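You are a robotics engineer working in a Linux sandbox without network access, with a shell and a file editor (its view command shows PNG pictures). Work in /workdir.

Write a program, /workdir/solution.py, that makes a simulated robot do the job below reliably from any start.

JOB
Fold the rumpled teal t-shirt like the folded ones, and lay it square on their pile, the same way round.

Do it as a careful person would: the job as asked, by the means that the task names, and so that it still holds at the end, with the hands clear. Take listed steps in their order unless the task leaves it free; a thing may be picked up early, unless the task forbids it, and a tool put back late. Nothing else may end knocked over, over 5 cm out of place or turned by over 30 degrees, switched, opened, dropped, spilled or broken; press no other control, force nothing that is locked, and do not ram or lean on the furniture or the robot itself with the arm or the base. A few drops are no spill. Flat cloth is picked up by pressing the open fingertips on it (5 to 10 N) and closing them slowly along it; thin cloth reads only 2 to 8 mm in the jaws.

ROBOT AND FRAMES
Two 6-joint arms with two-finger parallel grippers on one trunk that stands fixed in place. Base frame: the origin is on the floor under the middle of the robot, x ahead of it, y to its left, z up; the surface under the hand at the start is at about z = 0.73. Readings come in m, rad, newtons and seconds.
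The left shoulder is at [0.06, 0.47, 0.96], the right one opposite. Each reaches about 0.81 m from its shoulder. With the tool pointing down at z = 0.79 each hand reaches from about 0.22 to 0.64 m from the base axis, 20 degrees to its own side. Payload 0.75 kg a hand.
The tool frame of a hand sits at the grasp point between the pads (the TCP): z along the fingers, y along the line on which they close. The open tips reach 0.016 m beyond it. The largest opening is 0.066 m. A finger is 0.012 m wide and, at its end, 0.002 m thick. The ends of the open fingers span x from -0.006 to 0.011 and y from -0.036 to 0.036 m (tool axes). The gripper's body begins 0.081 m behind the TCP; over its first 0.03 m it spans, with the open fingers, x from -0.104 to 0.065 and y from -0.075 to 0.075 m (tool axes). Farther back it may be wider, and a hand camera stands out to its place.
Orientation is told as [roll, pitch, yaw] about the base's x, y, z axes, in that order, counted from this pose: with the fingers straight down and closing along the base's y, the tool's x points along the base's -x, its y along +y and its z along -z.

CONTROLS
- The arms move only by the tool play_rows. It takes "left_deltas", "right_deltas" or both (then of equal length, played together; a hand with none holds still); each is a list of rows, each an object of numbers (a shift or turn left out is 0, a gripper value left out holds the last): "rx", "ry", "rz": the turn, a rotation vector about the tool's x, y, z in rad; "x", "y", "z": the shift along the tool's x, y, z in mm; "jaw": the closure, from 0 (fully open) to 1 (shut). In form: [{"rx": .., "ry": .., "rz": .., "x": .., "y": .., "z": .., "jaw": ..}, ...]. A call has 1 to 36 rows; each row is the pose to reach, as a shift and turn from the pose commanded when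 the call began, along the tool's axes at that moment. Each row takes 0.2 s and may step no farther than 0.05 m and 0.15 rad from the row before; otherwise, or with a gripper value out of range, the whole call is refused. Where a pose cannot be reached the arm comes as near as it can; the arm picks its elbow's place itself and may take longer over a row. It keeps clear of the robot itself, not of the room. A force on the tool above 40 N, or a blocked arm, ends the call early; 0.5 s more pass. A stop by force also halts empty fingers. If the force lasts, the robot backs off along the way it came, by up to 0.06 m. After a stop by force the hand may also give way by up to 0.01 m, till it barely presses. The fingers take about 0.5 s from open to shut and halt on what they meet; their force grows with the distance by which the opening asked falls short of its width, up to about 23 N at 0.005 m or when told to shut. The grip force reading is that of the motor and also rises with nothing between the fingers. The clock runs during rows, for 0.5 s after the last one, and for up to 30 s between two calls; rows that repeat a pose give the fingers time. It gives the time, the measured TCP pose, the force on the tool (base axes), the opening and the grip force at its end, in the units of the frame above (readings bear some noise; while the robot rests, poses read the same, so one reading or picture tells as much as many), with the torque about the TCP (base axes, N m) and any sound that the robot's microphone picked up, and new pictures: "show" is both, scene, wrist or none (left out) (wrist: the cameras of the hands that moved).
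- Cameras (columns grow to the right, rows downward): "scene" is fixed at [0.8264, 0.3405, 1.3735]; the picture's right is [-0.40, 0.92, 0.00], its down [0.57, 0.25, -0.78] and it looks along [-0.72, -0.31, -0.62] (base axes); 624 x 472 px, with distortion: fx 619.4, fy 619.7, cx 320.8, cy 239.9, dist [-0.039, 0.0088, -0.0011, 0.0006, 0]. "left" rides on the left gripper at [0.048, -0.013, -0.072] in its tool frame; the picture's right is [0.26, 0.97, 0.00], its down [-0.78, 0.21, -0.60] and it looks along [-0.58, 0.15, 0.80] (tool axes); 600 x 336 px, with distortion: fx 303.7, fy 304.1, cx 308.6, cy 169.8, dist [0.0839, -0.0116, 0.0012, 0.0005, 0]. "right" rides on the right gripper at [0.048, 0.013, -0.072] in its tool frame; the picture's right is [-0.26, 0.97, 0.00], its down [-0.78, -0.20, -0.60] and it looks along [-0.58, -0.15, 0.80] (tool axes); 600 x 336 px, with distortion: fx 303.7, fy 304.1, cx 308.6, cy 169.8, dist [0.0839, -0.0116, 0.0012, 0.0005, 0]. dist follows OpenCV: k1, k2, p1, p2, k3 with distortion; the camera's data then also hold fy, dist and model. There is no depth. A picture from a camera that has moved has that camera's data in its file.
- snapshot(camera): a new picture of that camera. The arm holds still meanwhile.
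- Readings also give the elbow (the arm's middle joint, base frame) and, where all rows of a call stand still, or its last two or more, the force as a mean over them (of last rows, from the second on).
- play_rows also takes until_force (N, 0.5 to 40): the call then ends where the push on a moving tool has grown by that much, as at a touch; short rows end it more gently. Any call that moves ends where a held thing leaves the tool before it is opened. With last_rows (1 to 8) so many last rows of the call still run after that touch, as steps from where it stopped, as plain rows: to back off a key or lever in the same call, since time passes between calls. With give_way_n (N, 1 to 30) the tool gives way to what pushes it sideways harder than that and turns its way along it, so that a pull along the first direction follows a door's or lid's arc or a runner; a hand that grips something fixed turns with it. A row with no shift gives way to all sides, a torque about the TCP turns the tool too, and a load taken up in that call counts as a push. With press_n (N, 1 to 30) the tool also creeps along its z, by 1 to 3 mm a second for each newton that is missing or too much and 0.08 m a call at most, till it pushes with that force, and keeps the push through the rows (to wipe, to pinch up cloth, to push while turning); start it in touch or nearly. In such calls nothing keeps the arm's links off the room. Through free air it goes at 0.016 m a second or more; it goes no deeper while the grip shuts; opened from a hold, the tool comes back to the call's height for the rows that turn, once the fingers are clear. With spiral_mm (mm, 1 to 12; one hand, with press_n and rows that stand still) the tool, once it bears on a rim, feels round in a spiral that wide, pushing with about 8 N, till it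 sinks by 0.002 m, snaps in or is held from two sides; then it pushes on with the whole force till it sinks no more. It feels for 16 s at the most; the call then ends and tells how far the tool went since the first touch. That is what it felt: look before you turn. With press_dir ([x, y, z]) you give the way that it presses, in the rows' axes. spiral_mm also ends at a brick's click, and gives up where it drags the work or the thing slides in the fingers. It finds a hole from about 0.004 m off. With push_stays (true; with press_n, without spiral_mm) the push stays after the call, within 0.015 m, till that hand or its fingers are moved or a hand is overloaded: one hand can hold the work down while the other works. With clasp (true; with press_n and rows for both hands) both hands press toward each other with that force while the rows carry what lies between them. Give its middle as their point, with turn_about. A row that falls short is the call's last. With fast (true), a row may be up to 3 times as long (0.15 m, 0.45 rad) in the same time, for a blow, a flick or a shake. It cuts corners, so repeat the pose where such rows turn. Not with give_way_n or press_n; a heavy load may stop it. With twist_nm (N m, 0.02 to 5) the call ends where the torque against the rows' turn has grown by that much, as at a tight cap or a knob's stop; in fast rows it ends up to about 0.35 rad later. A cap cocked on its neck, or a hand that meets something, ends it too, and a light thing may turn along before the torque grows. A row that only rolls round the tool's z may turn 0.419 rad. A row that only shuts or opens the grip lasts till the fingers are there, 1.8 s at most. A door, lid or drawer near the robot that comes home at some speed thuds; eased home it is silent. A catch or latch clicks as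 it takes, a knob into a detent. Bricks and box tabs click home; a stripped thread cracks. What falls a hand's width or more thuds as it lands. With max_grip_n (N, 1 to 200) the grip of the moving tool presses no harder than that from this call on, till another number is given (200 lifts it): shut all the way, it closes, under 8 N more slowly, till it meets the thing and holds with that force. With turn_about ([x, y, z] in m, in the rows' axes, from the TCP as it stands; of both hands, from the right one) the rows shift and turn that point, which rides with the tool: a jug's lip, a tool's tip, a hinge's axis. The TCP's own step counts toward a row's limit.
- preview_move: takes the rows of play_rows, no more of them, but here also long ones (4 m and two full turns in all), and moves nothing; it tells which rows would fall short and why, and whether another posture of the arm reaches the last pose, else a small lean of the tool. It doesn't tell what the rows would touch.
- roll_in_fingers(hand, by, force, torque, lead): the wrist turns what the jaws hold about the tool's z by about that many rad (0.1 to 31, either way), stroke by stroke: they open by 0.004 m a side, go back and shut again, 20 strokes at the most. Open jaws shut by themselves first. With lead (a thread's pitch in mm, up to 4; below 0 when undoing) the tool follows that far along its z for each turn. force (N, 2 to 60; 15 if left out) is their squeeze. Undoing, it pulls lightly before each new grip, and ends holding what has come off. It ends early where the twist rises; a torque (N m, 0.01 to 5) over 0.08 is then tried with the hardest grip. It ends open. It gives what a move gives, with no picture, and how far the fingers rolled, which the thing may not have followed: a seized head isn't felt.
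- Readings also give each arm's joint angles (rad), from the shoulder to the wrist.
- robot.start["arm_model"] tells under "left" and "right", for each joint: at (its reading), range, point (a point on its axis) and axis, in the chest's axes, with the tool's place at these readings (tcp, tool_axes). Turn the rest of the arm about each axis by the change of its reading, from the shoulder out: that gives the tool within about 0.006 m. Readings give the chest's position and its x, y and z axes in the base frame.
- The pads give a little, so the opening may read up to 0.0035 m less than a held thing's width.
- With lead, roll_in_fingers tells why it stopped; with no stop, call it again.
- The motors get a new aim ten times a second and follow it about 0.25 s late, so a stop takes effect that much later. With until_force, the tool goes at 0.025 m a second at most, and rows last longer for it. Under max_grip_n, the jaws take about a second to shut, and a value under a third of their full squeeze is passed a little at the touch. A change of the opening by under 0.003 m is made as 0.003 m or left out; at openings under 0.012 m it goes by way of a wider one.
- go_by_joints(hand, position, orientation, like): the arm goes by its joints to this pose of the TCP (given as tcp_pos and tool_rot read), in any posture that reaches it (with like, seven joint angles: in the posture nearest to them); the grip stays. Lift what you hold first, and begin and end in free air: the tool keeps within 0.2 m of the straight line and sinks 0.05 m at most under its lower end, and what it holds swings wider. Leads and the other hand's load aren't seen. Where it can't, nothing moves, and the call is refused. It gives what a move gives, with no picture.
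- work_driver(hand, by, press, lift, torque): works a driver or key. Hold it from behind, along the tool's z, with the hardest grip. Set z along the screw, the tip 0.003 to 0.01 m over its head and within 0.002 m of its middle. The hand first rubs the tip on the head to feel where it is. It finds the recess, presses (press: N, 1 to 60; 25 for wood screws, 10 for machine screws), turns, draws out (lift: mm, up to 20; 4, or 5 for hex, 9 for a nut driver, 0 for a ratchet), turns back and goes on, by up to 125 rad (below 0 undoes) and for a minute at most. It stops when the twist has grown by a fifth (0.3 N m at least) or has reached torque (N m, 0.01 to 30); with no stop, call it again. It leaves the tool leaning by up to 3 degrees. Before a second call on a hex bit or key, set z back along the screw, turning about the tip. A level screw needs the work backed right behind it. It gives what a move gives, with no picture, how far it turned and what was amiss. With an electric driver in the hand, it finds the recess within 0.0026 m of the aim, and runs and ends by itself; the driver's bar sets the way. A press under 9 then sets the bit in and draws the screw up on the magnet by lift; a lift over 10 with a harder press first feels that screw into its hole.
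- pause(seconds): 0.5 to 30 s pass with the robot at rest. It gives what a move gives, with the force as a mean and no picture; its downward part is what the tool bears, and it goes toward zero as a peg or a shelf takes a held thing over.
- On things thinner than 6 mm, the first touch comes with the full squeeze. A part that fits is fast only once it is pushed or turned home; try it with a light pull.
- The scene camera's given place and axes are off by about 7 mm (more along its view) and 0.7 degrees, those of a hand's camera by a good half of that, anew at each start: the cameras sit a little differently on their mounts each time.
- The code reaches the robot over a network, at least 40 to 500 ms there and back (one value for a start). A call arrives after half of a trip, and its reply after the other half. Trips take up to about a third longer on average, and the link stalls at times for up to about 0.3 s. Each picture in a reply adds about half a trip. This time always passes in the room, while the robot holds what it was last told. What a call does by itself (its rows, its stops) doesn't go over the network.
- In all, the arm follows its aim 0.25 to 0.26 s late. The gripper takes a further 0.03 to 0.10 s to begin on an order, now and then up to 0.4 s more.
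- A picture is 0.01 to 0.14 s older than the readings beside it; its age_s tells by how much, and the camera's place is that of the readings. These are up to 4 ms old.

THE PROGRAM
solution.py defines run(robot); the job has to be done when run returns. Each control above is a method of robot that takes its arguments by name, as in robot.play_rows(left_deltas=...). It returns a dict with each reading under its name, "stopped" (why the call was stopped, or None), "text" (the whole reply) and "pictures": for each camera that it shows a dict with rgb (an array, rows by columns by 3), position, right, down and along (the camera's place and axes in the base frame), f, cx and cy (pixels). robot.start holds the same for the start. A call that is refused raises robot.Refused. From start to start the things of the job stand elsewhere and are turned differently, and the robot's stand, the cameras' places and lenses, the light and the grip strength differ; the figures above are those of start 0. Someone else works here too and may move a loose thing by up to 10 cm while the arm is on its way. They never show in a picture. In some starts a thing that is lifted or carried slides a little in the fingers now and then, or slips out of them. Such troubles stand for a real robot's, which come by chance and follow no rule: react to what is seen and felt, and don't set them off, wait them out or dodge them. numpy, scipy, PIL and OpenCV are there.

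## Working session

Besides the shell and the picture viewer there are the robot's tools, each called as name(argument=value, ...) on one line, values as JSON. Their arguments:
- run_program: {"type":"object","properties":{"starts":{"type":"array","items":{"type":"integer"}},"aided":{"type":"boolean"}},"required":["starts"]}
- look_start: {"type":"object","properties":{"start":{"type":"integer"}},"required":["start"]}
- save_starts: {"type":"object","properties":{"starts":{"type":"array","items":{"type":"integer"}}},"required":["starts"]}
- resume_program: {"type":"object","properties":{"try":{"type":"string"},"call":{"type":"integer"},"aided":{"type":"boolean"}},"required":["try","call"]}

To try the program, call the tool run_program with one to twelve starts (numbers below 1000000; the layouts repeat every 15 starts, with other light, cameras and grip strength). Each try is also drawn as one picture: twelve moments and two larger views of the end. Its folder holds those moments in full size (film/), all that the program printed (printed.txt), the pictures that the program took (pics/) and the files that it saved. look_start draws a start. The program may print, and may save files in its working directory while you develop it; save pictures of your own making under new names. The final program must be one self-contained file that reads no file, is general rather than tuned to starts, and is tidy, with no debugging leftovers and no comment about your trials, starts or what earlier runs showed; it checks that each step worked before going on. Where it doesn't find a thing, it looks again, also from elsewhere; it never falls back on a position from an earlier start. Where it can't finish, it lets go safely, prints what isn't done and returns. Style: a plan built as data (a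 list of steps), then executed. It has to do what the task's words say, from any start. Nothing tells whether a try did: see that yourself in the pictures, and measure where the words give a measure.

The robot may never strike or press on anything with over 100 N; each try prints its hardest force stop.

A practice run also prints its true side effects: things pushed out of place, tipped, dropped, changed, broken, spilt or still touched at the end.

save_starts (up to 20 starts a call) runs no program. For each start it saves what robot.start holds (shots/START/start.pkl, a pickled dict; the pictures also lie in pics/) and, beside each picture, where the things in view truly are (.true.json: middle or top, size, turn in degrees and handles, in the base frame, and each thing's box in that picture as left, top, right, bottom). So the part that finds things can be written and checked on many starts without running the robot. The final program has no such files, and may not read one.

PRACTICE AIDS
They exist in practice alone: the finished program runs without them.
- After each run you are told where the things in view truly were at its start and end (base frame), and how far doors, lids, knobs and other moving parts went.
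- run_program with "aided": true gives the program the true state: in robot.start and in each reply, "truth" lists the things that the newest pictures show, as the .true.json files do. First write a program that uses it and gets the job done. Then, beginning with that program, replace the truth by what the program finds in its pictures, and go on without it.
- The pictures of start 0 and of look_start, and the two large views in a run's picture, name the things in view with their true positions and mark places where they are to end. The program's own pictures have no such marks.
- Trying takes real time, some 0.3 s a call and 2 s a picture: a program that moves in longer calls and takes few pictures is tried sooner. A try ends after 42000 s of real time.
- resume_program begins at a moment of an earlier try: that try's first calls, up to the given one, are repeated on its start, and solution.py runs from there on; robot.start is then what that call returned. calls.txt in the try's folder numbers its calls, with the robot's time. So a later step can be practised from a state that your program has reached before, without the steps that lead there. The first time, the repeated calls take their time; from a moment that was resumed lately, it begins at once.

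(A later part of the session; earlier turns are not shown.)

```bash
cd /workdir; wc -l src/*.py; cat src/p4_plan.py
```

```text
  279 src/p1_arm.py
  260 src/p2_view.py
  293 src/p3_find.py
  316 src/p4_plan.py
  584 src/p5_job.py
 1732 total


# ---------------------------------------------------------------- choosing poses

# Postures for looking, the same for both hands but mirrored: x, y, z, yaw, pitch, roll.
OVERVIEWS = [(0.48, 0.14, 1.15, 0.6, -0.6, -0.6), (0.4, 0.3, 1.2, 0.4, -0.4, -0.4), (0.28, 0.29, 1.2, 0.7, -0.7, -0.3)]
SURVEY = [(0.3, 0.27, 1.15, 1.8, -0.8, -0.5), (0.53, 0.24, 1.05, 1.8, -0.8, 0.5), (0.38, 0.15, 1.25, 0.8, -0.5, -0.6),
          *OVERVIEWS, (0.41, 0.13, 0.98, -0.5, -0.4, -0.6), (0.5, 0.2, 0.98, -1.0, -0.3, 0.5),
          (0.57, 0.25, 0.98, -2.3, -0.1, 0.4), (0.54, 0.13, 0.98, -2.7, -0.2, 0.3), (0.54, 0.29, 0.98, -2.6, 0.1, 0.0),
          (0.37, 0.13, 1.25, -2.7, -0.9, 0.5), (0.29, 0.22, 1.15, 2.4, -0.8, -0.6)]


def posture(arm, x, y, z, yaw, pitch, roll):
    return Pose(np.array([x, y * arm.side, z]), tool_axes(yaw * arm.side, pitch, roll * arm.side))


def vantage(sample, points, z, earlier):
    """A pose from which the camera of a sample view sees these points whole, sharply and from a new side."""
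    arm, random = sample.arm, np.random.default_rng(len(earlier))
    yaw, pitch, roll, distance, across, down = random.uniform(
        (-np.pi, -1.0, -0.7, 0.25, -0.25, -0.25), (np.pi, 0.6, 0.7, 0.6, 0.25, 0.05), (30000, 6)).T
    axes = tool_axes(yaw, pitch, roll)
    camera = axes @ sample.mount.axes
    sight = np.einsum("nij,nj->ni", camera, at(across + 1j * down, 1.0))
    origin = at(points.mean(), z) - distance[:, None] * sight
    position = origin - axes @ sample.mount.position
    free = np.pad(~arm.fingers[1:-1, 1:-1], 1).astype(np.uint8)
    margin = cv2.remap(cv2.distanceTransform(free, cv2.DIST_L2, 3),
                       sample.pixels_of((at(points, z) - origin[:, None]) @ camera), None, cv2.INTER_NEAREST)
    slant = flat(sight) / -sight[:, 2]
    cost = (arm.strain(position, axes, 0.88) + excess((0.97 - position[:, 2]) / 0.02) + excess((position[:, 0] - 0.72) / 0.03)
            + excess(-position[:, 1] * arm.side / 0.03) + excess((18 - margin) / 6).sum(1)
            + 5 * distance + np.abs(slant) ** 2 + 0.03 * ((arm.solve(position, axes)[0] - arm.angles) ** 2).sum(1))
    for view in earlier:
        ray = at(points.mean(), z) - view.camera().position
        cost += 4 * np.exp(-np.abs(slant - flat(ray) / -ray[2]) ** 2 / 0.4 ** 2)
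    return Pose(position[cost.argmin()], axes[cost.argmin()])


# Fingertips with cloth between them: their middle and height, the line from the right hand to the left,
# how far apart they are, and how far the fingers had best lean ahead, square to that line.
Hold = namedtuple("Hold", "middle z line span lean", defaults=(0.0, 0.0))


def tip_of(arm, hold):
    return at(hold.middle + arm.side * hold.line * hold.span / 2, hold.z)


def pinches(first, second, z=TABLE_Z):
    """The two ways of taking a pair of points, one with each hand."""
    return [Hold((first + second) / 2, z, sign * unit(first - second), np.abs(first - second)) for sign in (1, -1)]


class Leans:
    """Attitudes that a hand may take on a line of cloth, and how awkward it is to pinch in each.

    The fingers close across the line, and in the pinch their tips are level. `care` tells how much twisting
    the cloth matters, `stride` how far a joint may turn from one hold to the next.
    """

    def __init__(self, yaws, pitches, rolls, care, stride):
        self.care, self.stride = care, stride
        yaw, pitch, roll = (part.ravel() for part in np.meshgrid(yaws, pitches, rolls))
        self.axes = tool_axes(yaw, pitch, roll)
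        self.ahead = np.arctan2(-self.axes[:, 1, 2], -self.axes[:, 2, 2])
        self.awkward = care * yaw ** 2 + pitch ** 2 + excess((np.abs(pitch) - 0.6) / 0.1)
        self.pinching = np.flatnonzero(np.isclose(roll, 0) & (np.abs(pitch) < 0.8) & (care * yaw ** 2 < 2.5))


def fan(most, count):
    return np.linspace(-most, most, count)


ROUGH = Leans([0.0], fan(0.9, 13), fan(1.4, 9), 6, 3.0)
WRY = Leans(fan(0.6, 5), fan(0.75, 11), [0.0], 6, 3.0)
FINE = Leans(fan(0.9, 13), fan(0.9, 13), fan(1.5, 21), 6, 1.2)
LOOSE = Leans(fan(1.5, 13), fan(0.9, 13), fan(1.5, 11), 0.4, 1.5)
ALOFT = Leans(fan(0.3, 3), fan(0.75, 7), fan(1.2, 9), 6, 3.0)


def crowding(arm, hold, axes):
    """Grows from 0 as the gripper's body nears the plane halfway to the other hand."""
    span = np.asarray(hold.span)[..., None]
    inward = -arm.side * flat(gripper_body(-FINGERTIP * axes[..., 2], axes)) / np.asarray(hold.line)[..., None, None]
    return (span > 0) * excess((inward.real.max(-1) + 0.014 - span / 2) / 0.005)


def route(arm, holds, leans, pile):
    """How hard it is to pinch at the first hold and go through the others, and the hand's axes at each.

    The fields of the holds may be arrays, to weigh many moves at once.
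    """
    totals, attitudes, pinching = [], [], leans.pinching
    twist = leans.care * (1 - leans.axes[pinching, 0] @ leans.axes[:, 0].T)
    for facing in (1, -1):
        total, chosen, angles = 0, [], []
        for hold in holds:
            axes = ((tool_axes(np.angle(facing * hold.line)) @ FINGERS_DOWN)[..., None, :, :]
                    @ (leans.axes if chosen else leans.axes[pinching]))
            tip = tip_of(arm, hold)[..., None, :]
            cost = 3 * arm.strain(tip - FINGERTIP * axes[..., 2], axes, pile=pile) + 3 * crowding(arm, hold, axes)
            if chosen:
                cost = (cost + 0.25 * (facing * leans.ahead - np.asarray(hold.lean)[..., None]) ** 2)[..., None, :] + twist
                axes = np.take_along_axis(axes, cost.argmin(-1)[..., None, None], -3)
                total = total + cost.min(-1)
            else:
                total = cost + leans.awkward[pinching]
            chosen.append(axes)
            angles.append(arm.solve(tip - FINGERTIP * axes[..., 2], axes)[0])
        totals.append(total + 10 * excess(np.abs(np.diff(angles, axis=0)) - leans.stride).sum((0, -1)))
        attitudes.append(np.stack(chosen, -3))
    totals, attitudes = np.concatenate(totals, -1), np.concatenate(attitudes, -4)
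    return totals.min(-1), np.take_along_axis(attitudes, totals.argmin(-1)[..., None, None, None, None], -4)[..., 0, :, :, :]


def crossing(hold):
    """Grows from 0 as the hands cross over."""
    return excess((-hold.line.imag - 0.2) / 0.15)


def effort(arms, holds, leans=ROUGH, pile=None):
    """A rough measure of how hard these moves are."""
    return sum(route(arm, holds, leans, pile)[0] for arm in arms) + (len(arms) > 1) * crossing(holds[0])


def stretch(arms, holds):
    """A still rougher measure: it grows from 0 as the holds get too far from the shoulders."""
    return sum(excess((np.linalg.norm(tip_of(arm, hold) - arm.shoulder, axis=-1) - 0.72) / 0.03) for hold in holds for arm in arms)


def gap(poses):
    """The least distance between the middle lines of the two arms."""
    lines = []
    for arm, pose in poses.items():
        joints = arm.links(arm.solve(*pose)[0])[0]
        lines.append(np.r_[np.linspace(joints[2], joints[4], 7), np.linspace(joints[4], pose.position, 5)])
    return np.linalg.norm(lines[0][:, None] - lines[1], axis=-1).min() if len(lines) > 1 else np.inf


# How hard a move is, the poses of the hands at each hold, the number of the hold at which the cloth hangs before
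# it is laid down, and what else speaks against the move.
Move = namedtuple("Move", "effort holds poses hang drawback", defaults=(0, 0.0))


def cheapest(moves):
    return min(moves, key=lambda move: move.effort + move.drawback)


def plan_move(arms, lift, lay, leans=FINE, pile=None):
    holds = lift + lay
    cost, poses = 0, [{} for _ in holds]
    for arm in arms:
        own, attitudes = route(arm, holds, leans, pile)
        for hold, axes, stop in zip(holds, attitudes, poses):
            stop[arm] = Pose(tip_of(arm, hold) - FINGERTIP * axes[:, 2], axes)
        cost += own
    return Move(cost + sum(excess((0.135 - gap(stop)) / 0.01) for stop in poses), holds, poses, len(lift))


def swing_between(first, last):
    """The angle from one line of the hands to another, the way round that does not cross the arms."""
    return np.angle(last / 1j) - np.angle(first / 1j)


def lifting(pinch, hang, clear):
    """Holds that take the cloth from the pinch straight up by `clear` and then round to where it hangs."""
    swing = swing_between(pinch.line, hang.line)
    count = max(3, int(np.ceil(abs(swing) / 0.45)))
    return [pinch] + [Hold(pinch.middle + share * (hang.middle - pinch.middle),
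                           pinch.z + max(np.sqrt(share) * (hang.z - pinch.z), clear), pinch.line * np.exp(1j * share * swing),
                           pinch.span + share * (hang.span - pinch.span), share * hang.lean)
                      for share in np.arange(count) / count]


# How cloth is laid down by dragging it: the span of the hands; their way, as distance still to go and
# height; the outline that the cloth will have, as distance behind the hands + i * place along their line;
# and how far it is first lifted straight up.
Drape = namedtuple("Drape", "span way outline clear", defaults=(0.06,))


def drape_holds(drape, middle, line, trail, floor=TABLE_Z):
    return [Hold(middle - 1j * line * trail * behind, floor + height, line, drape.span, 0.5 * trail)
            for behind, height in drape.way]


def cramp(room, points):
    """Grows from 0 as cloth at these points nears the bounds of the room."""
    margin = ROOM_GRID.sample(room, points)
    return (excess((0.015 - margin) / 0.012) + 0.15 * excess(1 - margin / 0.06)).sum(0)


def plan_drape(arms, room, pinch, drape, trail, afterwards, leans=FINE):
    """The best move that takes the cloth at the pinch and lays it down again within the room.

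    The cloth comes to lie ahead of the hands' line if `trail` is 1 and behind it if -1. `afterwards` tells how
    hard the next step would be, given a function that places points of the drape's outline on the table.
    """
    middles = ROOM_GRID.points[::5, ::5][room[::5, ::5] > 0]
    middles, lines = (part.ravel() for part in np.meshgrid(middles, 1j * np.exp(1j * np.radians(np.arange(-96, 97, 8)))))

    def place(local, part=slice(None)):
        return middles[part] + lines[part] * (local.imag - 1j * trail * local.real)

    cost = cramp(room, place(drape.outline[:, None])) + 0.3 * swing_between(pinch.line, lines) ** 2
    far = stretch(arms, drape_holds(drape, middles, lines, trail))
    best = np.argsort(cost + far)[:4000]
    middles, lines, cost, far = middles[best], lines[best], cost[best], far[best]
    cost = cost + np.concatenate([afterwards(partial(place, part=slice(k, k + 500))) for k in range(0, len(cost), 500)])
    best = np.argsort(cost + far)[:500]
    middles, lines, cost = middles[best], lines[best], cost[best]
    holds = drape_holds(drape, middles, lines, trail)
    rough = cost + effort(arms, [holds[-1] if leans is LOOSE else pinch._replace(line=pinch.line + 0 * lines)] + holds,
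                          ROUGH)
    moves = []
    for k in np.argsort(rough)[:8]:
        holds = drape_holds(drape, middles[k], lines[k], trail)
        moves.append(plan_move(arms, lifting(pinch, holds[0], drape.clear), holds, leans)._replace(drawback=cost[k]))
    return cheapest(moves)


# The board is dragged outward by a fingertip on its rim, where a slip does no harm, and pushed inward by its edge.
# For each: how far from its middle line and how high it is touched, the run-up, the downward force and the way per row.
Touch = namedtuple("Touch", "line z run_up force step")
DRAG, PUSH = Touch(BOARD_WIDTH / 2 - 0.014, BOARD_Z, 0.0, 12, 0.028), Touch(BOARD_WIDTH / 2 + 0.002, TABLE_Z, 0.011, 8, 0.016)
# How far toward an end it may be touched, and how far from square to its edge it may be pushed.
RIM_REACH, PUSH_CONE = 0.1, 0.55
# The way over which the board swings into line behind a fingertip, and how far from its middle its friction acts.
SLEW, GYRATION = 0.31, 0.155
# A finger on the rim leans away from the shirts by at least this slope; tilted too far, its tip has no hold.
RIM_LEAN, MOST_TILT = 0.38, 0.68


def slid(board, spot, way):
    """Where the board comes to lie when a spot of it, counted from its middle, is dragged along a straight way."""
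    bearing = np.angle(spot / way)
    slant = np.exp(1j * (2 * np.arctan(np.tan(bearing / 2) * np.exp(-np.abs(way) / SLEW)) - bearing))
    return board._replace(middle=board.middle + spot * (1 - slant) + way, collar=board.collar * slant)


def slide_length(board, goal, side):
    """About how far the board has to be slid, by the rim on one side, to come to a goal; turning it may take a detour."""
    slant = np.angle(goal.collar / board.collar)
    shift = (goal.middle - board.middle) / (board.collar * np.exp(0.5j * slant))
    twist = GYRATION ** 2 * slant + side * shift.real * BOARD_WIDTH / 2
    return np.hypot(shift.real, np.maximum(np.abs(shift.imag), np.abs(twist) / RIM_REACH))


def overreach(arms, points, inwards):
    """Grows from 0 as neither hand can go from one point of the rim to another, the shirts lying toward `inwards`."""
    outs = np.array([points - flat(arm.shoulder) for arm in arms])
    reach = np.interp(np.abs(np.angle(outs / inwards)), (1.2, 2.0, 3.0), (0.66, 0.595, 0.475))
    return excess((np.abs(outs) - reach) / 0.016).sum(1).min(0)


# Where the fingertip is set down and where it ends, how it touches, and where the board then lies.
Slide = namedtuple("Slide", "points touch board")


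def first_slide(arms, board, goal, side, hindrance):
    """Search for the fewest straight slides that bring the board close to a goal.

    Returns the first of them, or None if the board is close enough.
    `hindrance` tells what speaks against places of the board and of the fingertip.
    """
    def miss(boards):
        return (np.abs(boards.middle - goal.middle) / 0.012) ** 2 + (np.angle(boards.collar / goal.collar) / 0.13) ** 2

    places, lengths, bearings = (part.ravel() for part in np.meshgrid(
        fan(RIM_REACH, 7), np.linspace(0.02, 0.16, 9), np.r_[fan(PUSH_CONE, 11), np.pi + fan(1.65, 25)]))
    pushed, ways = bearings < 1, -1j * side * lengths * np.exp(1j * bearings)
    spots, run_ups = places + 1j * side * np.where(pushed, PUSH.line, DRAG.line), np.where(pushed, PUSH.run_up, DRAG.run_up)
    boards, costs, best, slides, firsts = some(board, [0]), np.zeros(1), (miss(board) - 1, None), None, None
    for _ in range(8):
        before, action = np.divmod(np.arange(len(costs) * len(ways)), len(ways))
        starts = some(boards, before)
        spot, way = starts.collar * spots[action], starts.collar * ways[action]
        ends = slid(starts, spot, way)
        points = starts.middle + spot + np.array([-run_ups[action] * unit(way), way + 0.012 * unit(way)])
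        inwards = -1j * side * np.array([starts.collar, ends.collar])
        to_go = slide_length(ends, goal, side)
        costs = (costs[before] + 1 + 4 * to_go + overreach(arms, points, inwards) + hindrance(ends, points)
                 + pushed[action] * excess((np.abs(np.angle(way / inwards[1])) - PUSH_CONE) / 0.12))
        slides, firsts = (slides, firsts[before]) if slides else ((points, ends), action)
        totals = costs + miss(ends)
        if totals.min() < best[0]:
            best = (totals.min(), firsts[totals.argmin()])
        order = np.argsort(costs + 12 * to_go)
        cells = np.round(ends.middle[order] / 0.025) + 100 * np.round(np.angle(ends.collar[order]) / 0.1)
        kept = order[np.sort(np.unique(cells, return_index=True)[1])[:40]]
        boards, costs, firsts = some(ends, kept), costs[kept], firsts[kept]
        if costs.min() > best[0]:
            break
    first = best[1]
    return None if first is None else Slide(slides[0][:, first], PUSH if pushed[first] else DRAG, some(slides[1], first))


def poking(arm, points, z, inwards):
    """A move in one attitude: down with the shut fingers on one point of the rim, along to another, and up again.

    The fingers turn their flat side to the shirts.
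    """
    axes = tool_axes(*(part.ravel() for part in np.meshgrid(
        np.linspace(-np.pi, np.pi, 36, endpoint=False), fan(MOST_TILT, 19), fan(MOST_TILT, 19))))
    lean = (flat(axes[..., 2]) / inwards[:, None]).real.min(0) / -axes[:, 2, 2]
    axes = axes[(lean > RIM_LEAN) & (-axes[:, 2, 2] > np.cos(MOST_TILT))]
    ends = np.array([(-0.006, 0.0, FINGERTIP), (0.011, 0.0, FINGERTIP)]) @ np.swapaxes(axes, -1, -2)
    end = np.take_along_axis(ends, ends[..., 2].argmin(-1)[:, None, None], 1)[:, 0]
    way, lift = at(np.linspace(*points, 4), z)[:, None] - end, 0.11 * UP - 0.06 * axes[..., 2]
    pressed = way[[0, -1]] - 0.02 * UP
    way = np.r_[way[:1] + lift, way, way[-1:] + lift]
    angles = arm.solve(way, axes)[0]
    cost = (arm.strain(way, axes).sum(0) + arm.strain(pressed, axes, 0.0).sum(0) + 12 * (1 + axes[:, 2, 2])
            + 6 * (flat(axes[..., 0]) / inwards[0]).real ** 2 + 0.02 * ((angles[0] - arm.angles) ** 2).sum(1)
            + 10 * excess(np.abs(np.diff(angles, axis=0)) - 1).sum((0, 2)))
    best = cost.argmin()
    return Move(cost[best], points, [{arm: Pose(position, axes[best])} for position in way[[0, 1, -2, -1], best]])
```

```bash
cd /workdir; sed -n 1,420p src/p5_job.py
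```

```text
# ---------------------------------------------------------------- the job

def mirrored(*points):
    return np.r_[points, np.conj(points)]


STRING = Drape(0.0, [(0.5, 0.53), (0.36, 0.39), (0.04, 0.06), (0.0, 0.025)], mirrored(0.02j, 0.25 + 0.07j, 0.48 + 0.03j))
SHAKE = Drape(0.44, [(0.34, 0.33), (0.29, 0.22), (0.0, 0.025)], mirrored(0.22j, 0.27 + 0.17j))
FLATTEN = Drape(0.29, [(0.16, 0.48), (0.36, 0.47), (0.36, 0.47), (0.33, 0.35), (0.04, 0.05), (0.0, 0.02)],
                mirrored(-0.025 + 0.16j, 0.33 + 0.19j, 0.44 + 0.1j))
# The rows for each leg of FLATTEN: it swings the shirt out beyond the hands' reach before it is drawn flat.
FLING = (2, 2, 1, 9, 2)
HALVE = Drape(None, [(0.24, 0.255), (0.03, 0.05), (0.0, 0.025)], mirrored(-0.025 + 0.11j, 0.135j, 0.1 + 0.145j, 0.2 + 0.11j))
HALF_OUTLINE = mirrored(-0.02, -0.02 + 0.08j, -0.02 + 0.16j, 0.06 + 0.195j, 0.12 + 0.22j, 0.15 + 0.18j, 0.18 + 0.14j, 0.215 + 0.06j, 0.21)
STACK = Drape(None, [(0.28, 0.295), (0.14, 0.15), (0.04, 0.05), (0.0, 0.022)], None, 0.25)
TUCK = Drape(None, STACK.way[1:], None, 0.04)

# How cloth is pinched: the opening, how far below the surface the fingertips are sent, and the least
# that the jaws read when they hold enough layers.
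Grip = namedtuple("Grip", "opening depth thickness")
TIP_GRIP, HEM_GRIP = Grip(0.04, -0.001, 0.001), Grip(0.035, 0.004, 0.001)
SIDE_GRIP, FOLD_GRIP = Grip(0.042, 0.006, 0.0024), Grip(0.054, 0.008, 0.0042)

# The first side's fold, and the second's, come to lie this far beyond the fingertips that held them.
STACK_BULGE, TUCK_BULGE = 0.026, 0.018
# The share of its length, from the hem, at which the shirt is halved, and how far from its ends the half is taken.
HALVING_SHARE, END_INSET, FOLD_SPAN = 0.485, 0.022, 0.162
# How far toward the pile's collar the middle between the hands is set down.
STACK_AHEAD = -0.009
# The rounded edges of a shirt on the pile make it look this much smaller all round.
ROUNDING = 0.006
HEM_INSET, FOLD_STRETCH, LONGEST_SPAN, MOST_EFFORT = 0.001, 0.009, 0.5, 60
# A hand that presses down slides away from its shoulder by this share of the way that it is held back.
SPLAY = 0.6
TAUT_FORCE, SLIDE_EFFORT, MOST_SLIDES = 14, 10, 12
# How far the pile may be turned while the shirt is folded onto it.
SLANTS = np.radians(np.arange(-90, 76, 15))


def shifted(poses, shift):
    return {arm: Pose(pose.position + shift, pose.axes) for arm, pose in poses.items()}


def parted(poses, shift):
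    """The left hand shifted this way and the right hand the other."""
    return {arm: Pose(pose.position + at(arm.side * shift, 0.0), pose.axes) for arm, pose in poses.items()}


def crush(clearance):
    """Grows from 0 as cloth lies closer to the board than this."""
    return excess((0.024 - clearance) / 0.007) + excess((0.052 - clearance) / 0.035)


def ring(middle, radius):
    return middle + radius * np.exp(0.25j * np.pi * np.arange(8))


class Job:
    """What the robot knows of the table, and the steps and tests that PLAN is made of."""

    def __init__(self, robot):
        self.body = Body(robot)
        self.arms = self.body.arms
        self.samples = {}
        self.table = self.pile = self.home = self.board = self.board_home = None
        self.cloth = self.hem = self.front = self.half = self.package = None
        self.shunned = []
        self.on_pile = self.pile_moved = False
        self.widest = SHAKE.span

    # -------------------------------------------------------- looking

    def travel(self, poses, opening, show=None):
        """Bring hands to these poses through free air; a hand that is not needed, or might meet the other, rests first."""
        gaps = [gap({arm: by_joints(arm, arm.goal, pose, share) for arm, pose in poses.items()}) for share in np.linspace(0, 1, 9)]
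        close = min(gaps) < min(0.2, gaps[0], gaps[-1])
        rests = {arm: posture(arm, *OVERVIEWS[-1]) for arm in self.arms if close or arm not in poses}
        rests = {arm: rest for arm, rest in rests.items() if rows_needed(arm.goal, rest) > 0.5}
        stopped = (rests and self.body.move(Way(rests), between=by_joints)
                   or self.body.move(Way(poses, opening), Way(poses), between=by_joints, show=show))
        if stopped:
            raise Setback(stopped)

    def view_from(self, poses):
        self.travel(poses, JAW_SPAN, "wrist")
        views = self.body.views()
        self.samples.update((view.arm, view) for view in views)
        return views

    def views_from(self, postures):
        return [view for numbers in postures for view in self.view_from({arm: posture(arm, *numbers) for arm in self.arms})]

    def close_views(self, points, z, count, earlier=()):
        arm, views = min(self.arms, key=lambda arm: abs(flat(arm.shoulder) - points.mean())), list(earlier)
        for _ in range(count):
            views += self.view_from({arm: vantage(self.samples[arm], points, z, views)})
        return views

    def survey(self):
        """Calibrate the arms and find the table and the pile; a second round looks from other places."""
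        views = []
        for offset in (0, (-0.02, 0.03, -0.01, 0.15, 0.05, -0.05)):
            views += self.views_from(np.add(SURVEY, offset))
            for arm in self.arms:
                mask_fingers(arm, views)
            table = find_table(views) if len(calibrate(self.arms, views)) >= 10 else None
            near = None if table is None else spot_pile(views, table)
            if near is not None:
                for arm in self.arms:
                    arm.walls = far_edges(table)
                self.measure_pile(near)
                self.table = table
                return
        raise Setback("the table or the pile cannot be made out")

    def measure_pile(self, near):
        """Find the pile and its board close to a point: by its orange shirt, or by the teal one once that covers it."""
        views = []
        for radius in (0.14, 0.19, 0.24):
            views = self.close_views(ring(near, radius), TABLE_Z + 0.06, 2 if views else 3, views)
            pile = self.pile_under_shirt(views) if self.on_pile else find_pile(views, near)
            self.pile = pile or self.pile
            board = pile and find_board(views, pile)
            if board:
                self.board = board
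                if not (self.pile_moved or self.on_pile):
                    self.home, self.board_home = pile, board
                return
        raise Setback("the pile cannot be made out")

    def pile_under_shirt(self, views):
        cloth = Cloth(views, self.cloth.z)
        package = cloth.folded(cloth.z) if cloth.whole else None
        if package is None:
            return None
        pile = carried(self.pile, self.package, package)
        self.cloth, self.package = cloth, package
        return pile

    def look(self):
        """Find the shirt and work out how it lies."""
        if self.table is None:
            self.survey()
        self.hem = self.front = self.half = self.package = None
        if self.on_pile:
            self.cloth = Cloth(self.close_views(ring(self.pile.middle, 0.16), self.pile.top, 3), self.pile.top + 0.018)
            self.on_pile = self.cloth.area > 0 and (self.cloth.inside(ring(self.pile.middle, 0.06)) > 0).any()
        if not self.on_pile:
            views = self.views_from(OVERVIEWS)
            self.cloth = Cloth(views)
            if not self.cloth.whole:
                views += self.views_from([numbers for numbers in SURVEY if numbers not in OVERVIEWS])
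                self.cloth = Cloth(views)
            if self.cloth.area < 0.008:
                raise Setback("the shirt cannot be found")
            if self.cloth.area < 0.055:
                self.cloth = Cloth(views, TABLE_Z + 0.02)
            elif self.cloth.area < 0.095:
                self.half = Cloth(views, TABLE_Z + 0.01).front(SHIRT_LENGTH / 2 + 0.01)
            if self.is_pile_home():
                self.hem, self.front = self.cloth.hem(), self.cloth.front(SHIRT_LENGTH)
        self.package = self.cloth.folded(self.cloth.z)

    def room(self):
        """How far each cell of ROOM_GRID lies inside the table's edge and clear of the pile."""
        return np.min([self.table, beyond(self.pile, ROOM_GRID.points) - 0.04]
                      + [-0.03 - wall.beyond(ROOM_GRID.points) for wall in self.body.left.walls], 0)

    # -------------------------------------------------------- tests

    @property
    def width(self):
        return self.pile.width + 2 * ROUNDING

    @property
    def length(self):
        return self.pile.length + 2 * ROUNDING

    @property
    def fold_line(self):
        """How far from its middle the shirt's sides are folded."""
        return self.width / 2 - 0.004

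    @property
    def pinch_line(self):
        """How far from the pile's middle a pinch still has both fingers on it."""
        return self.pile.width / 2 - FOLD_GRIP.opening / 2 - 0.005

    def is_pile_home(self):
        return all(abs(now.middle - home.middle) < 0.033 and abs(np.angle(now.collar / home.collar)) < 0.3
                   for now, home in ((self.pile, self.home), (self.board, self.board_home)))

    def is_at_hand(self):
        return not self.on_pile and self.is_pile_home() and self.pinch_effort(*self.cloth.tips(0.024), LOOSE) < 20

    def shows_hem(self):
        return self.hem is not None

    def lies_face_up(self):
        return self.front is not None

    def is_halved(self):
        half = self.half
        return (half is not None and abs(half.length - self.length) < 0.024 and half.bow < 0.012
                and ((half.cloth.outline - half.neck) / half.way).real.max() < 0.018)

    def is_folded(self):
        package = self.package
        return (package is not None and abs(package.width - self.width) < 0.026 and abs(package.length - self.length) < 0.026
                and beyond(package, self.cloth.outline).max() < 0.017)

    def is_ready_to_stack(self):
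        return self.is_halved() and self.next_draw() is None

    def loose_side(self):
        """The side on which the shirt hangs over the pile's edge while its other side is folded under, else 0."""
        emblem, pile = self.cloth.emblem, self.pile
        if self.on_pile and emblem is not None and abs(emblem - pile.middle - pile.collar * (self.length / 2 - NECK_TO_PRINT)) < 0.06:
            rows = emblem + pile.collar * np.linspace(-0.06, 0.1, 17)
            over = {side: self.cloth.reach(rows, 1j * side * pile.collar) - self.fold_line for side in (1, -1)}
            for side in over:
                if over[side].max() > 0.03 > np.abs(over[-side]).max():
                    return side
        return 0

    def is_stacked(self):
        if not (self.on_pile and self.is_folded()):
            return False
        misses = (corners_of(self.package) - corners_of(self.pile._replace(width=self.width, length=self.length))) / self.pile.collar
        return max(np.abs(misses.real).max(), np.abs(misses.imag).max()) < 0.023

    def is_done(self):
        return self.is_stacked() and self.is_pile_home()

    # -------------------------------------------------------- handling cloth

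    def pinch(self, poses, grip):
        """Press the open fingertips on the cloth and close them along it; a hand that gets too little goes deeper."""
        body = self.body
        poses = {arm: Pose(pose.position + 0.008 * abs(pose.axes[2, 0]) * UP, pose.axes) for arm, pose in poses.items()}
        self.travel(shifted(poses, 0.14 * UP), grip.opening)
        if body.move(Way(shifted(poses, 0.035 * UP), rows=4), show="wrist") or not all([arm.settle() for arm in poses]):
            raise Setback("the hands cannot get at the shirt")
        if not self.on_pile and self.cloth.has_moved(body.views()):
            raise Setback("the shirt has been moved")
        lacking = poses
        for depth in grip.depth + np.array([0.0, 0.004, 0.008]):
            down = {arm: Pose(pose.position + at(SPLAY * (depth + 0.003) * unit(flat(arm.shoulder - pose.position)), -depth), pose.axes)
                    for arm, pose in lacking.items()}
            if body.move(Way(shifted(lacking, 0.008 * UP), grip.opening), Way(down, rows=2), Way(down), Way(down, 0.0)):
                body.move(Way({arm: arm.goal for arm in lacking}, 0.0))
            lacking = {arm: pose for arm, pose in lacking.items() if not grip.thickness <= arm.width < 0.6 * grip.opening}
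            if not lacking:
                return
        if not all(0.001 <= arm.width < 0.6 * grip.opening for arm in lacking):
            raise Setback("a pinch came up empty")

    def let_go(self, arms, away=0j):
        """Open the hands where they are, then take them up."""
        poses = {arm: arm.goal for arm in arms}
        if self.body.move(Way(poses, 0.03), Way(shifted(poses, at(away, 0.025)), rows=2), Way(shifted(poses, at(away, 0.14)))):
            self.body.move(Way({arm: Pose(arm.goal.position + 0.1 * UP, arm.goal.axes) for arm in arms}, 0.03))

    def withdraw(self):
        """Open and raise whichever hand is down at the table."""
        low = [arm for arm in self.arms if arm.pose().position[2] < TABLE_Z + 0.13]
        if low:
            self.let_go(low)

    def pull_taut(self, poses, line, most):
        """Part the hands until the cloth between them pulls; returns how far each went."""
        self.body.move(Way(parted(poses, 0.015 * line), rows=2))
        self.body.move(Way(parted(poses, most * line)), until_force=TAUT_FORCE)
        return np.mean([arm.side * (flat(arm.goal.position - pose.position) / line).real for arm, pose in poses.items()]) * line

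    def put_back(self, poses):
        """Go back along a lift that was cut short, and let go where it began."""
        reached = np.argmin([sum(rows_needed(arm.goal, pose) for arm, pose in stop.items()) for stop in poses])
        self.body.move(*map(Way, poses[1:reached][::-1]), Way(shifted(poses[0], 0.02 * UP)))
        self.let_go(poses[0])

    def perform(self, move, grip, spread=0.0, fling=None):
        """Pinch, lift, lay down and let go. While it hangs, the cloth may be spread by up to so much."""
        if move.effort > MOST_EFFORT:
            raise OutOfReach("the hands cannot do that from here")
        self.pinch(move.poses[0], grip)
        poses, last = move.poses, move.holds[-1]
        stopped = self.body.move(*map(Way, poses[1:move.hang + 1]))
        if stopped:
            self.put_back(poses[:move.hang + 1])
            raise Setback(stopped)
        if spread > 0.03:
            gained = self.pull_taut(poses[move.hang], last.line, spread / 2)
            poses = [parted(stop, gained) for stop in poses]
        if fling:
            stopped = self.body.move(*(Way(stop, rows=rows) for stop, rows in zip(poses[move.hang + 1:], fling)), fast=True)
        else:
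            stopped = self.body.move(*map(Way, poses[move.hang + 1:]))
        if stopped:
            self.body.move(Way(poses[-1]))
        self.let_go(poses[0], 0.015 * unit(last.middle - move.holds[-2].middle))

    def pinch_effort(self, first, second, leans=ROUGH):
        return np.min([effort(self.arms, [hold], leans) for hold in pinches(first, second)], 0)

    def takes(self, first, second, leans=FINE):
        """The ways of pinching two points that are not much harder than the easiest."""
        holds = pinches(first, second)
        efforts = [effort(self.arms, [hold], leans) for hold in holds]
        return [hold for hold, own in zip(holds, efforts) if own < min(efforts) + 4]

    # -------------------------------------------------------- steps with the shirt

    def fetch(self):
        """Drag the shirt by one end to where both hands can take it."""
        if not (self.on_pile or self.is_pile_home()):
            return self.return_pile()
        places = ROOM_GRID.points[::6, ::6][self.room()[::6, ::6] > 0.05]
        tips, floor = ([self.pile.middle] * 2, self.pile.top) if self.on_pile else (self.cloth.tips(0.024), TABLE_Z)
        moves = []
        for tip, other in (tips, tips[::-1]):
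            apart = np.abs(other - places)
            costs = (self.pinch_effort(places, places + unit(other - places) * np.clip(apart, 0.3, SHAKE.span))
                     + excess((0.38 - apart) / 0.03) + 5 * np.abs(places - tip))
            for arm in self.arms:
                best = np.argmin(costs + excess((np.abs(places - flat(arm.shoulder)) - 0.64) / 0.02))
                holds = [Hold(tip + share * (places[best] - tip), z, unit(places[best] - tip))
                         for share, z in ((0, floor), (0.1, floor + 0.08), (0.5, floor + 0.12), (1, TABLE_Z + 0.025))]
                move = plan_move([arm], holds[:2], holds[2:], LOOSE)
                moves.append(move._replace(drawback=costs[best]))
        self.perform(cheapest(moves), TIP_GRIP)

    def string_out(self):
        """Hang the shirt by one end and lay it out in a line, then by the end that hung lowest."""
        def afterwards(place):
            return self.pinch_effort(place(0.02), place(0.46))

        held = self.cloth.middle
        for again in (False, True):
            if again:
                self.look()
            tip = max(self.cloth.tips(0.018), key=lambda tip: abs(tip - held))
            arm = min(self.arms, key=lambda arm: abs(tip - flat(arm.shoulder)))
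            move = cheapest(plan_drape([arm], self.room(), Hold(tip, TABLE_Z, 1j), STRING, trail, afterwards, LOOSE) for trail in (1, -1))
            self.perform(move, TIP_GRIP)
            held = move.holds[-1].middle
        self.widest = LONGEST_SPAN

    def shake_out(self):
        """Lift the shirt by its two furthest tips, pull it taut and lay it down again."""
        def afterwards(place):
            return self.pinch_effort(place(0.25 + 0.145j), place(0.25 - 0.145j))

        tips = self.cloth.tips(0.024)
        drape = SHAKE._replace(span=max(abs(tips[0] - tips[1]), 0.28))
        move = cheapest(plan_drape(self.arms, self.room(), pinch, drape, 1, afterwards, LOOSE) for pinch in self.takes(*tips, LOOSE))
        self.perform(move, TIP_GRIP, self.widest - drape.span)

    def lay_flat(self):
        """Lift the shirt by the corners of its hem and lay it down with the print on top."""
        def afterwards(place):
            return self.pinch_effort(place(0.2 + 0.145j), place(0.2 - 0.145j))

        way, emblem = unit(self.hem[-1] - self.hem[0]), self.cloth.emblem
        first, last = self.hem[0] + way * (0.014 + 1j * HEM_INSET), self.hem[-1] + way * (-0.014 + 1j * HEM_INSET)
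        face_up = emblem is not None and ((emblem - first) / way).imag > 0.18 and self.cloth.reach(emblem, 1j * way) > 0.08
        move = cheapest(plan_drape(self.arms, self.room(), pinch, FLATTEN, np.sign((pinch.line / way).real) * (-1 if face_up else 1),
                                   afterwards) for pinch in self.takes(first, last))
        self.perform(move, HEM_GRIP, fling=FLING)

    def halve(self):
        """Lift the shirt across its middle and lay it down on its lower half, clear of the pile's way."""
        def afterwards(place):
            return self.onward(place, *self.stations).min(-1)

        front = self.front
        sides = (front.place(HALVING_SHARE * front.length + 1j * side * (front.half_width(side) - 0.014)) for side in (1, -1))
        self.perform(cheapest(plan_drape(self.arms, self.room(), pinch, HALVE._replace(span=pinch.span + FOLD_STRETCH),
                                         np.sign((1j * front.way / pinch.line).real), afterwards)
                              for pinch in self.takes(*sides)), SIDE_GRIP)

    def stack_holds(self, pile, side, hand, span):
        """The holds with which a halved shirt, taken by the fold line of one side, is laid on a pile.

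        `hand` is 1 if the left hand has the collar's end, else -1. The shirt is laid so far to that side
        that the other fold line comes to lie where it can be pinched.
        """
        middle = pile.middle + pile.collar * (STACK_AHEAD + 1j * side * (2 * self.fold_line - self.pinch_line - STACK_BULGE))
        return drape_holds(STACK._replace(span=span + FOLD_STRETCH), middle, hand * pile.collar, side * hand, pile.top)

    def tuck_holds(self, pile, side, hand, span, ahead=STACK_AHEAD):
        """The holds with which the side that hangs over a pile's edge is folded under."""
        middle = pile.middle + pile.collar * (ahead + 1j * side * (self.width / 2 - TUCK_BULGE))
        return drape_holds(TUCK._replace(span=span + FOLD_STRETCH), middle, hand * pile.collar, side * hand, pile.top)

    def key_holds(self, pile):
        """The first and last holds of both folds onto a pile, for each first side and hand that may be used."""
        return {(side, hand): self.tuck_holds(pile, -side, hand, FOLD_SPAN)[::-2] + self.stack_holds(pile, side, hand, FOLD_SPAN)[::3]
                for side in (1, -1) for hand in (1, -1)}

    def stack_efforts(self, pile):
        return {key: effort(self.arms, holds, ALOFT, pile) for key, holds in self.key_holds(pile).items()}

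    def onward(self, place, goals, costs):
        """How hard it is to draw the pile to each goal and fold a halved shirt onto it there.

        `place` gives the points of one or more such shirts on the table, `costs` are the goals' stack_efforts.
        """
        way, efforts = place(1) - place(0), []
        for (side, hand), cost in costs.items():
            pinch = Hold(place(0.1 + 1j * side * self.fold_line), TABLE_Z, hand * way, FOLD_SPAN)
            efforts.append(np.add.outer(effort(self.arms, [pinch], WRY), cost)
                           + 0.5 * swing_between(np.asarray(pinch.line)[..., None], hand * goals.collar) ** 2)
        outline = np.array([place(point) for point in HALF_OUTLINE])[..., None]
        clearance = reduce(np.minimum, (beyond(board, point) for board in self.lane(goals) for point in outline))
        return np.min(efforts, 0) + crush(clearance) + 12 * slide_length(self.pile, goals, self.rim_side)

    def stack(self):
```

```bash
cd /workdir; sed -n 420,600p src/p5_job.py
```

```text
    def stack(self):
        """Lift the halved shirt by one side's fold line and draw it onto the pile, so that this side folds under."""
        half, moves = self.half, []
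        for side in (1, -1):
            for hand, pinch in zip((-1, 1), pinches(*half.cloth.ends(half.way, side * self.fold_line, END_INSET))):
                holds = self.stack_holds(self.pile, side, hand, pinch.span)
                move = plan_move(self.arms, lifting(pinch, holds[0], STACK.clear), holds, pile=self.pile)
                afterwards = effort(self.arms, self.tuck_holds(self.pile, -side, hand, pinch.span)[::-1], ALOFT, self.pile)
                moves.append(move._replace(drawback=afterwards + crossing(pinch)))
        self.perform(cheapest(moves), FOLD_GRIP)
        self.on_pile = True

    def tuck(self):
        """Lift the side that hangs over the pile's edge by its fold line and lay it down folded under."""
        pile, side, moves = self.pile, self.loose_side(), []
        offset = min(self.fold_line, self.pinch_line - side * ((self.cloth.emblem - pile.middle) / pile.collar).imag)
        for hand, pinch in zip((-1, 1), pinches(*self.cloth.ends(pile.collar, side * offset, END_INSET), pile.top)):
            holds = self.tuck_holds(pile, side, hand, pinch.span, ((pinch.middle - pile.middle) / pile.collar).real)
            moves.append(plan_move(self.arms, lifting(pinch, holds[0], TUCK.clear), holds, pile=pile))
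        self.perform(cheapest(moves), FOLD_GRIP)

    # -------------------------------------------------------- steps with the pile

    @cached_property
    def rim_side(self):
        """The side of the pile that faces the middle of the table."""
        return np.sign(((ROOM_GRID.points[self.table > 0].mean() - self.home.middle) / self.home.collar).imag)

    @cached_property
    def stations(self):
        """Places at which both hands can fold a shirt onto the pile, and their stack_efforts: for each way
        that the pile may be turned, those nearest to its home."""
        home, cells = self.home, ROOM_GRID.points[::5, ::5][self.table[::5, ::5] > self.home.length / 2 + 0.01]
        goals = home._replace(middle=cells + np.zeros((len(SLANTS), 1)), collar=home.collar * np.exp(1j * SLANTS)[:, None] + 0 * cells)
        far = np.min([stretch(self.arms, holds) for holds in self.key_holds(goals).values()], 0)
        rows = np.arange(len(SLANTS))[:, None]
        goals = some(goals, (np.argsort(excess(far - 4) + np.abs(cells - home.middle))[:, :60] + rows * len(cells)).ravel())
        costs = self.stack_efforts(goals._replace(middle=goals.middle + 0.01 * unit(home.middle - goals.middle)))
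        merits = np.min(list(costs.values()), 0) + 150 * np.abs(goals.middle - home.middle)
        best = (np.argsort(merits.reshape(-1, 60))[:, :20] + rows * 60).ravel()
        return some(goals, best), {key: cost[best] for key, cost in costs.items()}

    def lane(self, goal):
        """The places that the board passes as it takes the pile to a goal."""
        board, goal = self.board, carried(self.board, self.pile, goal)
        return [goal._replace(middle=goal.middle + share * (board.middle - goal.middle),
                              collar=goal.collar * (board.collar / goal.collar) ** share) for share in (0, 0.2, 0.4, 0.7)]

    def next_slide(self, goal, cloth=()):
        """The slide that takes the board on toward a goal, keeping it on the table and off these points of cloth,
        and the hand's move for it; None if the board is close enough."""
        def hindrance(boards, points):
            clearance = reduce(np.minimum, (beyond(boards, point) for point in cloth), np.inf)
            return (excess((brink - ROOM_GRID.sample(self.table, boards.middle)) / 0.01) + crush(clearance)
                    + excess((0.02 - ROOM_GRID.sample(self.table, points)) / 0.02).sum(0)
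                    + sum(4 * np.exp(-np.abs((points[0] - first) / 0.03) ** 2 - np.abs((points[1] - last) / 0.1) ** 2)
                          for first, last in self.shunned))

        brink, options = min(0.11, ROOM_GRID.sample(self.table, self.board_home.middle)), []
        for slide in islice(iter(partial(first_slide, self.arms, self.board, goal, self.rim_side, hindrance), None), 5):
            inwards = -1j * self.rim_side * np.array([self.board.collar, slide.board.collar])
            options.append((slide, cheapest(poking(arm, slide.points, slide.touch.z, inwards) for arm in self.arms)))
            if options[-1][1].effort < SLIDE_EFFORT:
                break
            self.shunned.append(slide.points)
        return min(options, key=lambda option: option[1].effort, default=None)

    def next_draw(self):
        """The slide toward the best station for the halved shirt; None if the pile lies about as well already."""
        goals, costs = self.stations
        efforts = self.onward(self.half.place, goals, costs)
        if self.onward(self.half.place, self.pile, self.stack_efforts(self.pile)).min() < efforts.min() + 2:
            return None
        return self.next_slide(carried(self.board, self.pile, some(goals, efforts.argmin())), self.cloth.outline[::8])

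    def next_return(self):
        """The slide toward home; if the shirts have shifted on the board, each makes up for half of that."""
        home, under = self.board_home, carried(self.board, self.pile, self.home)
        return self.next_slide(home._replace(middle=(home.middle + under.middle) / 2, collar=unit(home.collar + under.collar)))

    def slide(self, slide, move):
        """Press a fingertip down and take the board along; a slide that hardly moves it is shunned from then on."""
        body, start, touch, (above, first, last, away) = self.body, self.board, slide.touch, move.poses
        arm, aside = next(iter(first)), at(0.015j * self.rim_side * start.collar, 0.0)
        self.travel(above, 0.0)
        if (body.move(Way(shifted(first, aside + 0.012 * UP), rows=10), Way(shifted(first, 0.5 * aside + 0.008 * UP)))
                or not arm.settle() or body.move(Way(shifted(first, 0.005 * UP)), Way(first))):
            self.shunned.append(slide.points)
            raise Setback("the hand cannot get at the board")
        self.pile_moved = True
        body.move(Way(first, rows=8), Way(last, rows=int(abs(slide.points[1] - slide.points[0]) / touch.step) + 1),
                  press_n=touch.force, press_dir=(-arm.command.axes[2]).tolist())
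        rest = {arm: arm.pose()}
        away = shifted(rest, away[arm].position - last[arm].position)
        body.move(Way(shifted(away, -0.09 * UP)), Way(shifted(away, 0.03 * UP)), Way(away, rows=2))
        arm.stay()
        self.measure_pile(slide.board.middle)
        if slide_length(start, self.board, self.rim_side) < 0.25 * slide_length(start, slide.board, self.rim_side):
            self.shunned.append(slide.points)

    def move_pile(self, next_slide):
        self.measure_pile(self.pile.middle)
        for slide in islice(iter(next_slide, None), MOST_SLIDES):
            self.slide(*slide)

    def draw_pile(self):
        self.move_pile(self.next_draw)

    def return_pile(self):
        self.move_pile(self.next_return)


# ---------------------------------------------------------------- the plan

# A step is skipped when its result, or that of a later one, shows. It is given up for an earlier one after so many tries.
Step = namedtuple("Step", "name act done tries")

PLAN = [
    Step("bring the shirt within reach of both hands", Job.fetch, Job.is_at_hand, np.inf),
    Step("string it out if shaking did not help", Job.string_out, Job.is_at_hand, 3),
    Step("shake it out until its hem shows", Job.shake_out, Job.shows_hem, 1),
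    Step("lay it flat and face up", Job.lay_flat, Job.lies_face_up, 3),
    Step("fold it in half", Job.halve, Job.is_halved, 2),
    Step("draw the pile within reach of both hands", Job.draw_pile, Job.is_ready_to_stack, 4),
    Step("lay it on the pile with one side folded under", Job.stack, Job.loose_side, 3),
    Step("fold the other side under", Job.tuck, Job.is_stacked, 3),
    Step("slide the pile back to its place", Job.return_pile, Job.is_done, np.inf),
]
MOST_STEPS = 36


def execute(job, plan):
    """Look, then take the step after the furthest one whose result shows; returns the steps that are left."""
    left, tries = plan, np.zeros(len(plan))
    for _ in range(MOST_STEPS):
        number = 0
        try:
            job.look()
            ready = [0] + [k + 1 for k, step in enumerate(plan) if step.done(job)]
            left = plan[ready[-1]:]
            if not left:
                break
            number = max((k for k in ready if tries[k] < plan[k].tries), default=0)
            print(plan[number].name)
            plan[number].act(job)
            tries[number] += 1
            tries[number + 1:] = 0
        except (Setback, job.body.robot.Refused) as setback:
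            print(f"  setback: {setback}")
            tries[number] += np.inf if isinstance(setback, OutOfReach) else 0.5
            job.withdraw()
    return left


def run(robot):
    job = Job(robot)
    left = execute(job, PLAN)
    try:
        if left and job.pile_moved and not job.is_pile_home():
            job.return_pile()
        job.travel({arm: posture(arm, *OVERVIEWS[-1]) for arm in job.arms}, JAW_SPAN)
    except (Setback, robot.Refused) as setback:
        print(f"  setback: {setback}")
        job.withdraw()
    print("Not done: " + "; ".join(step.name for step in left) if left else "Done: the shirt lies folded on the pile.")
```

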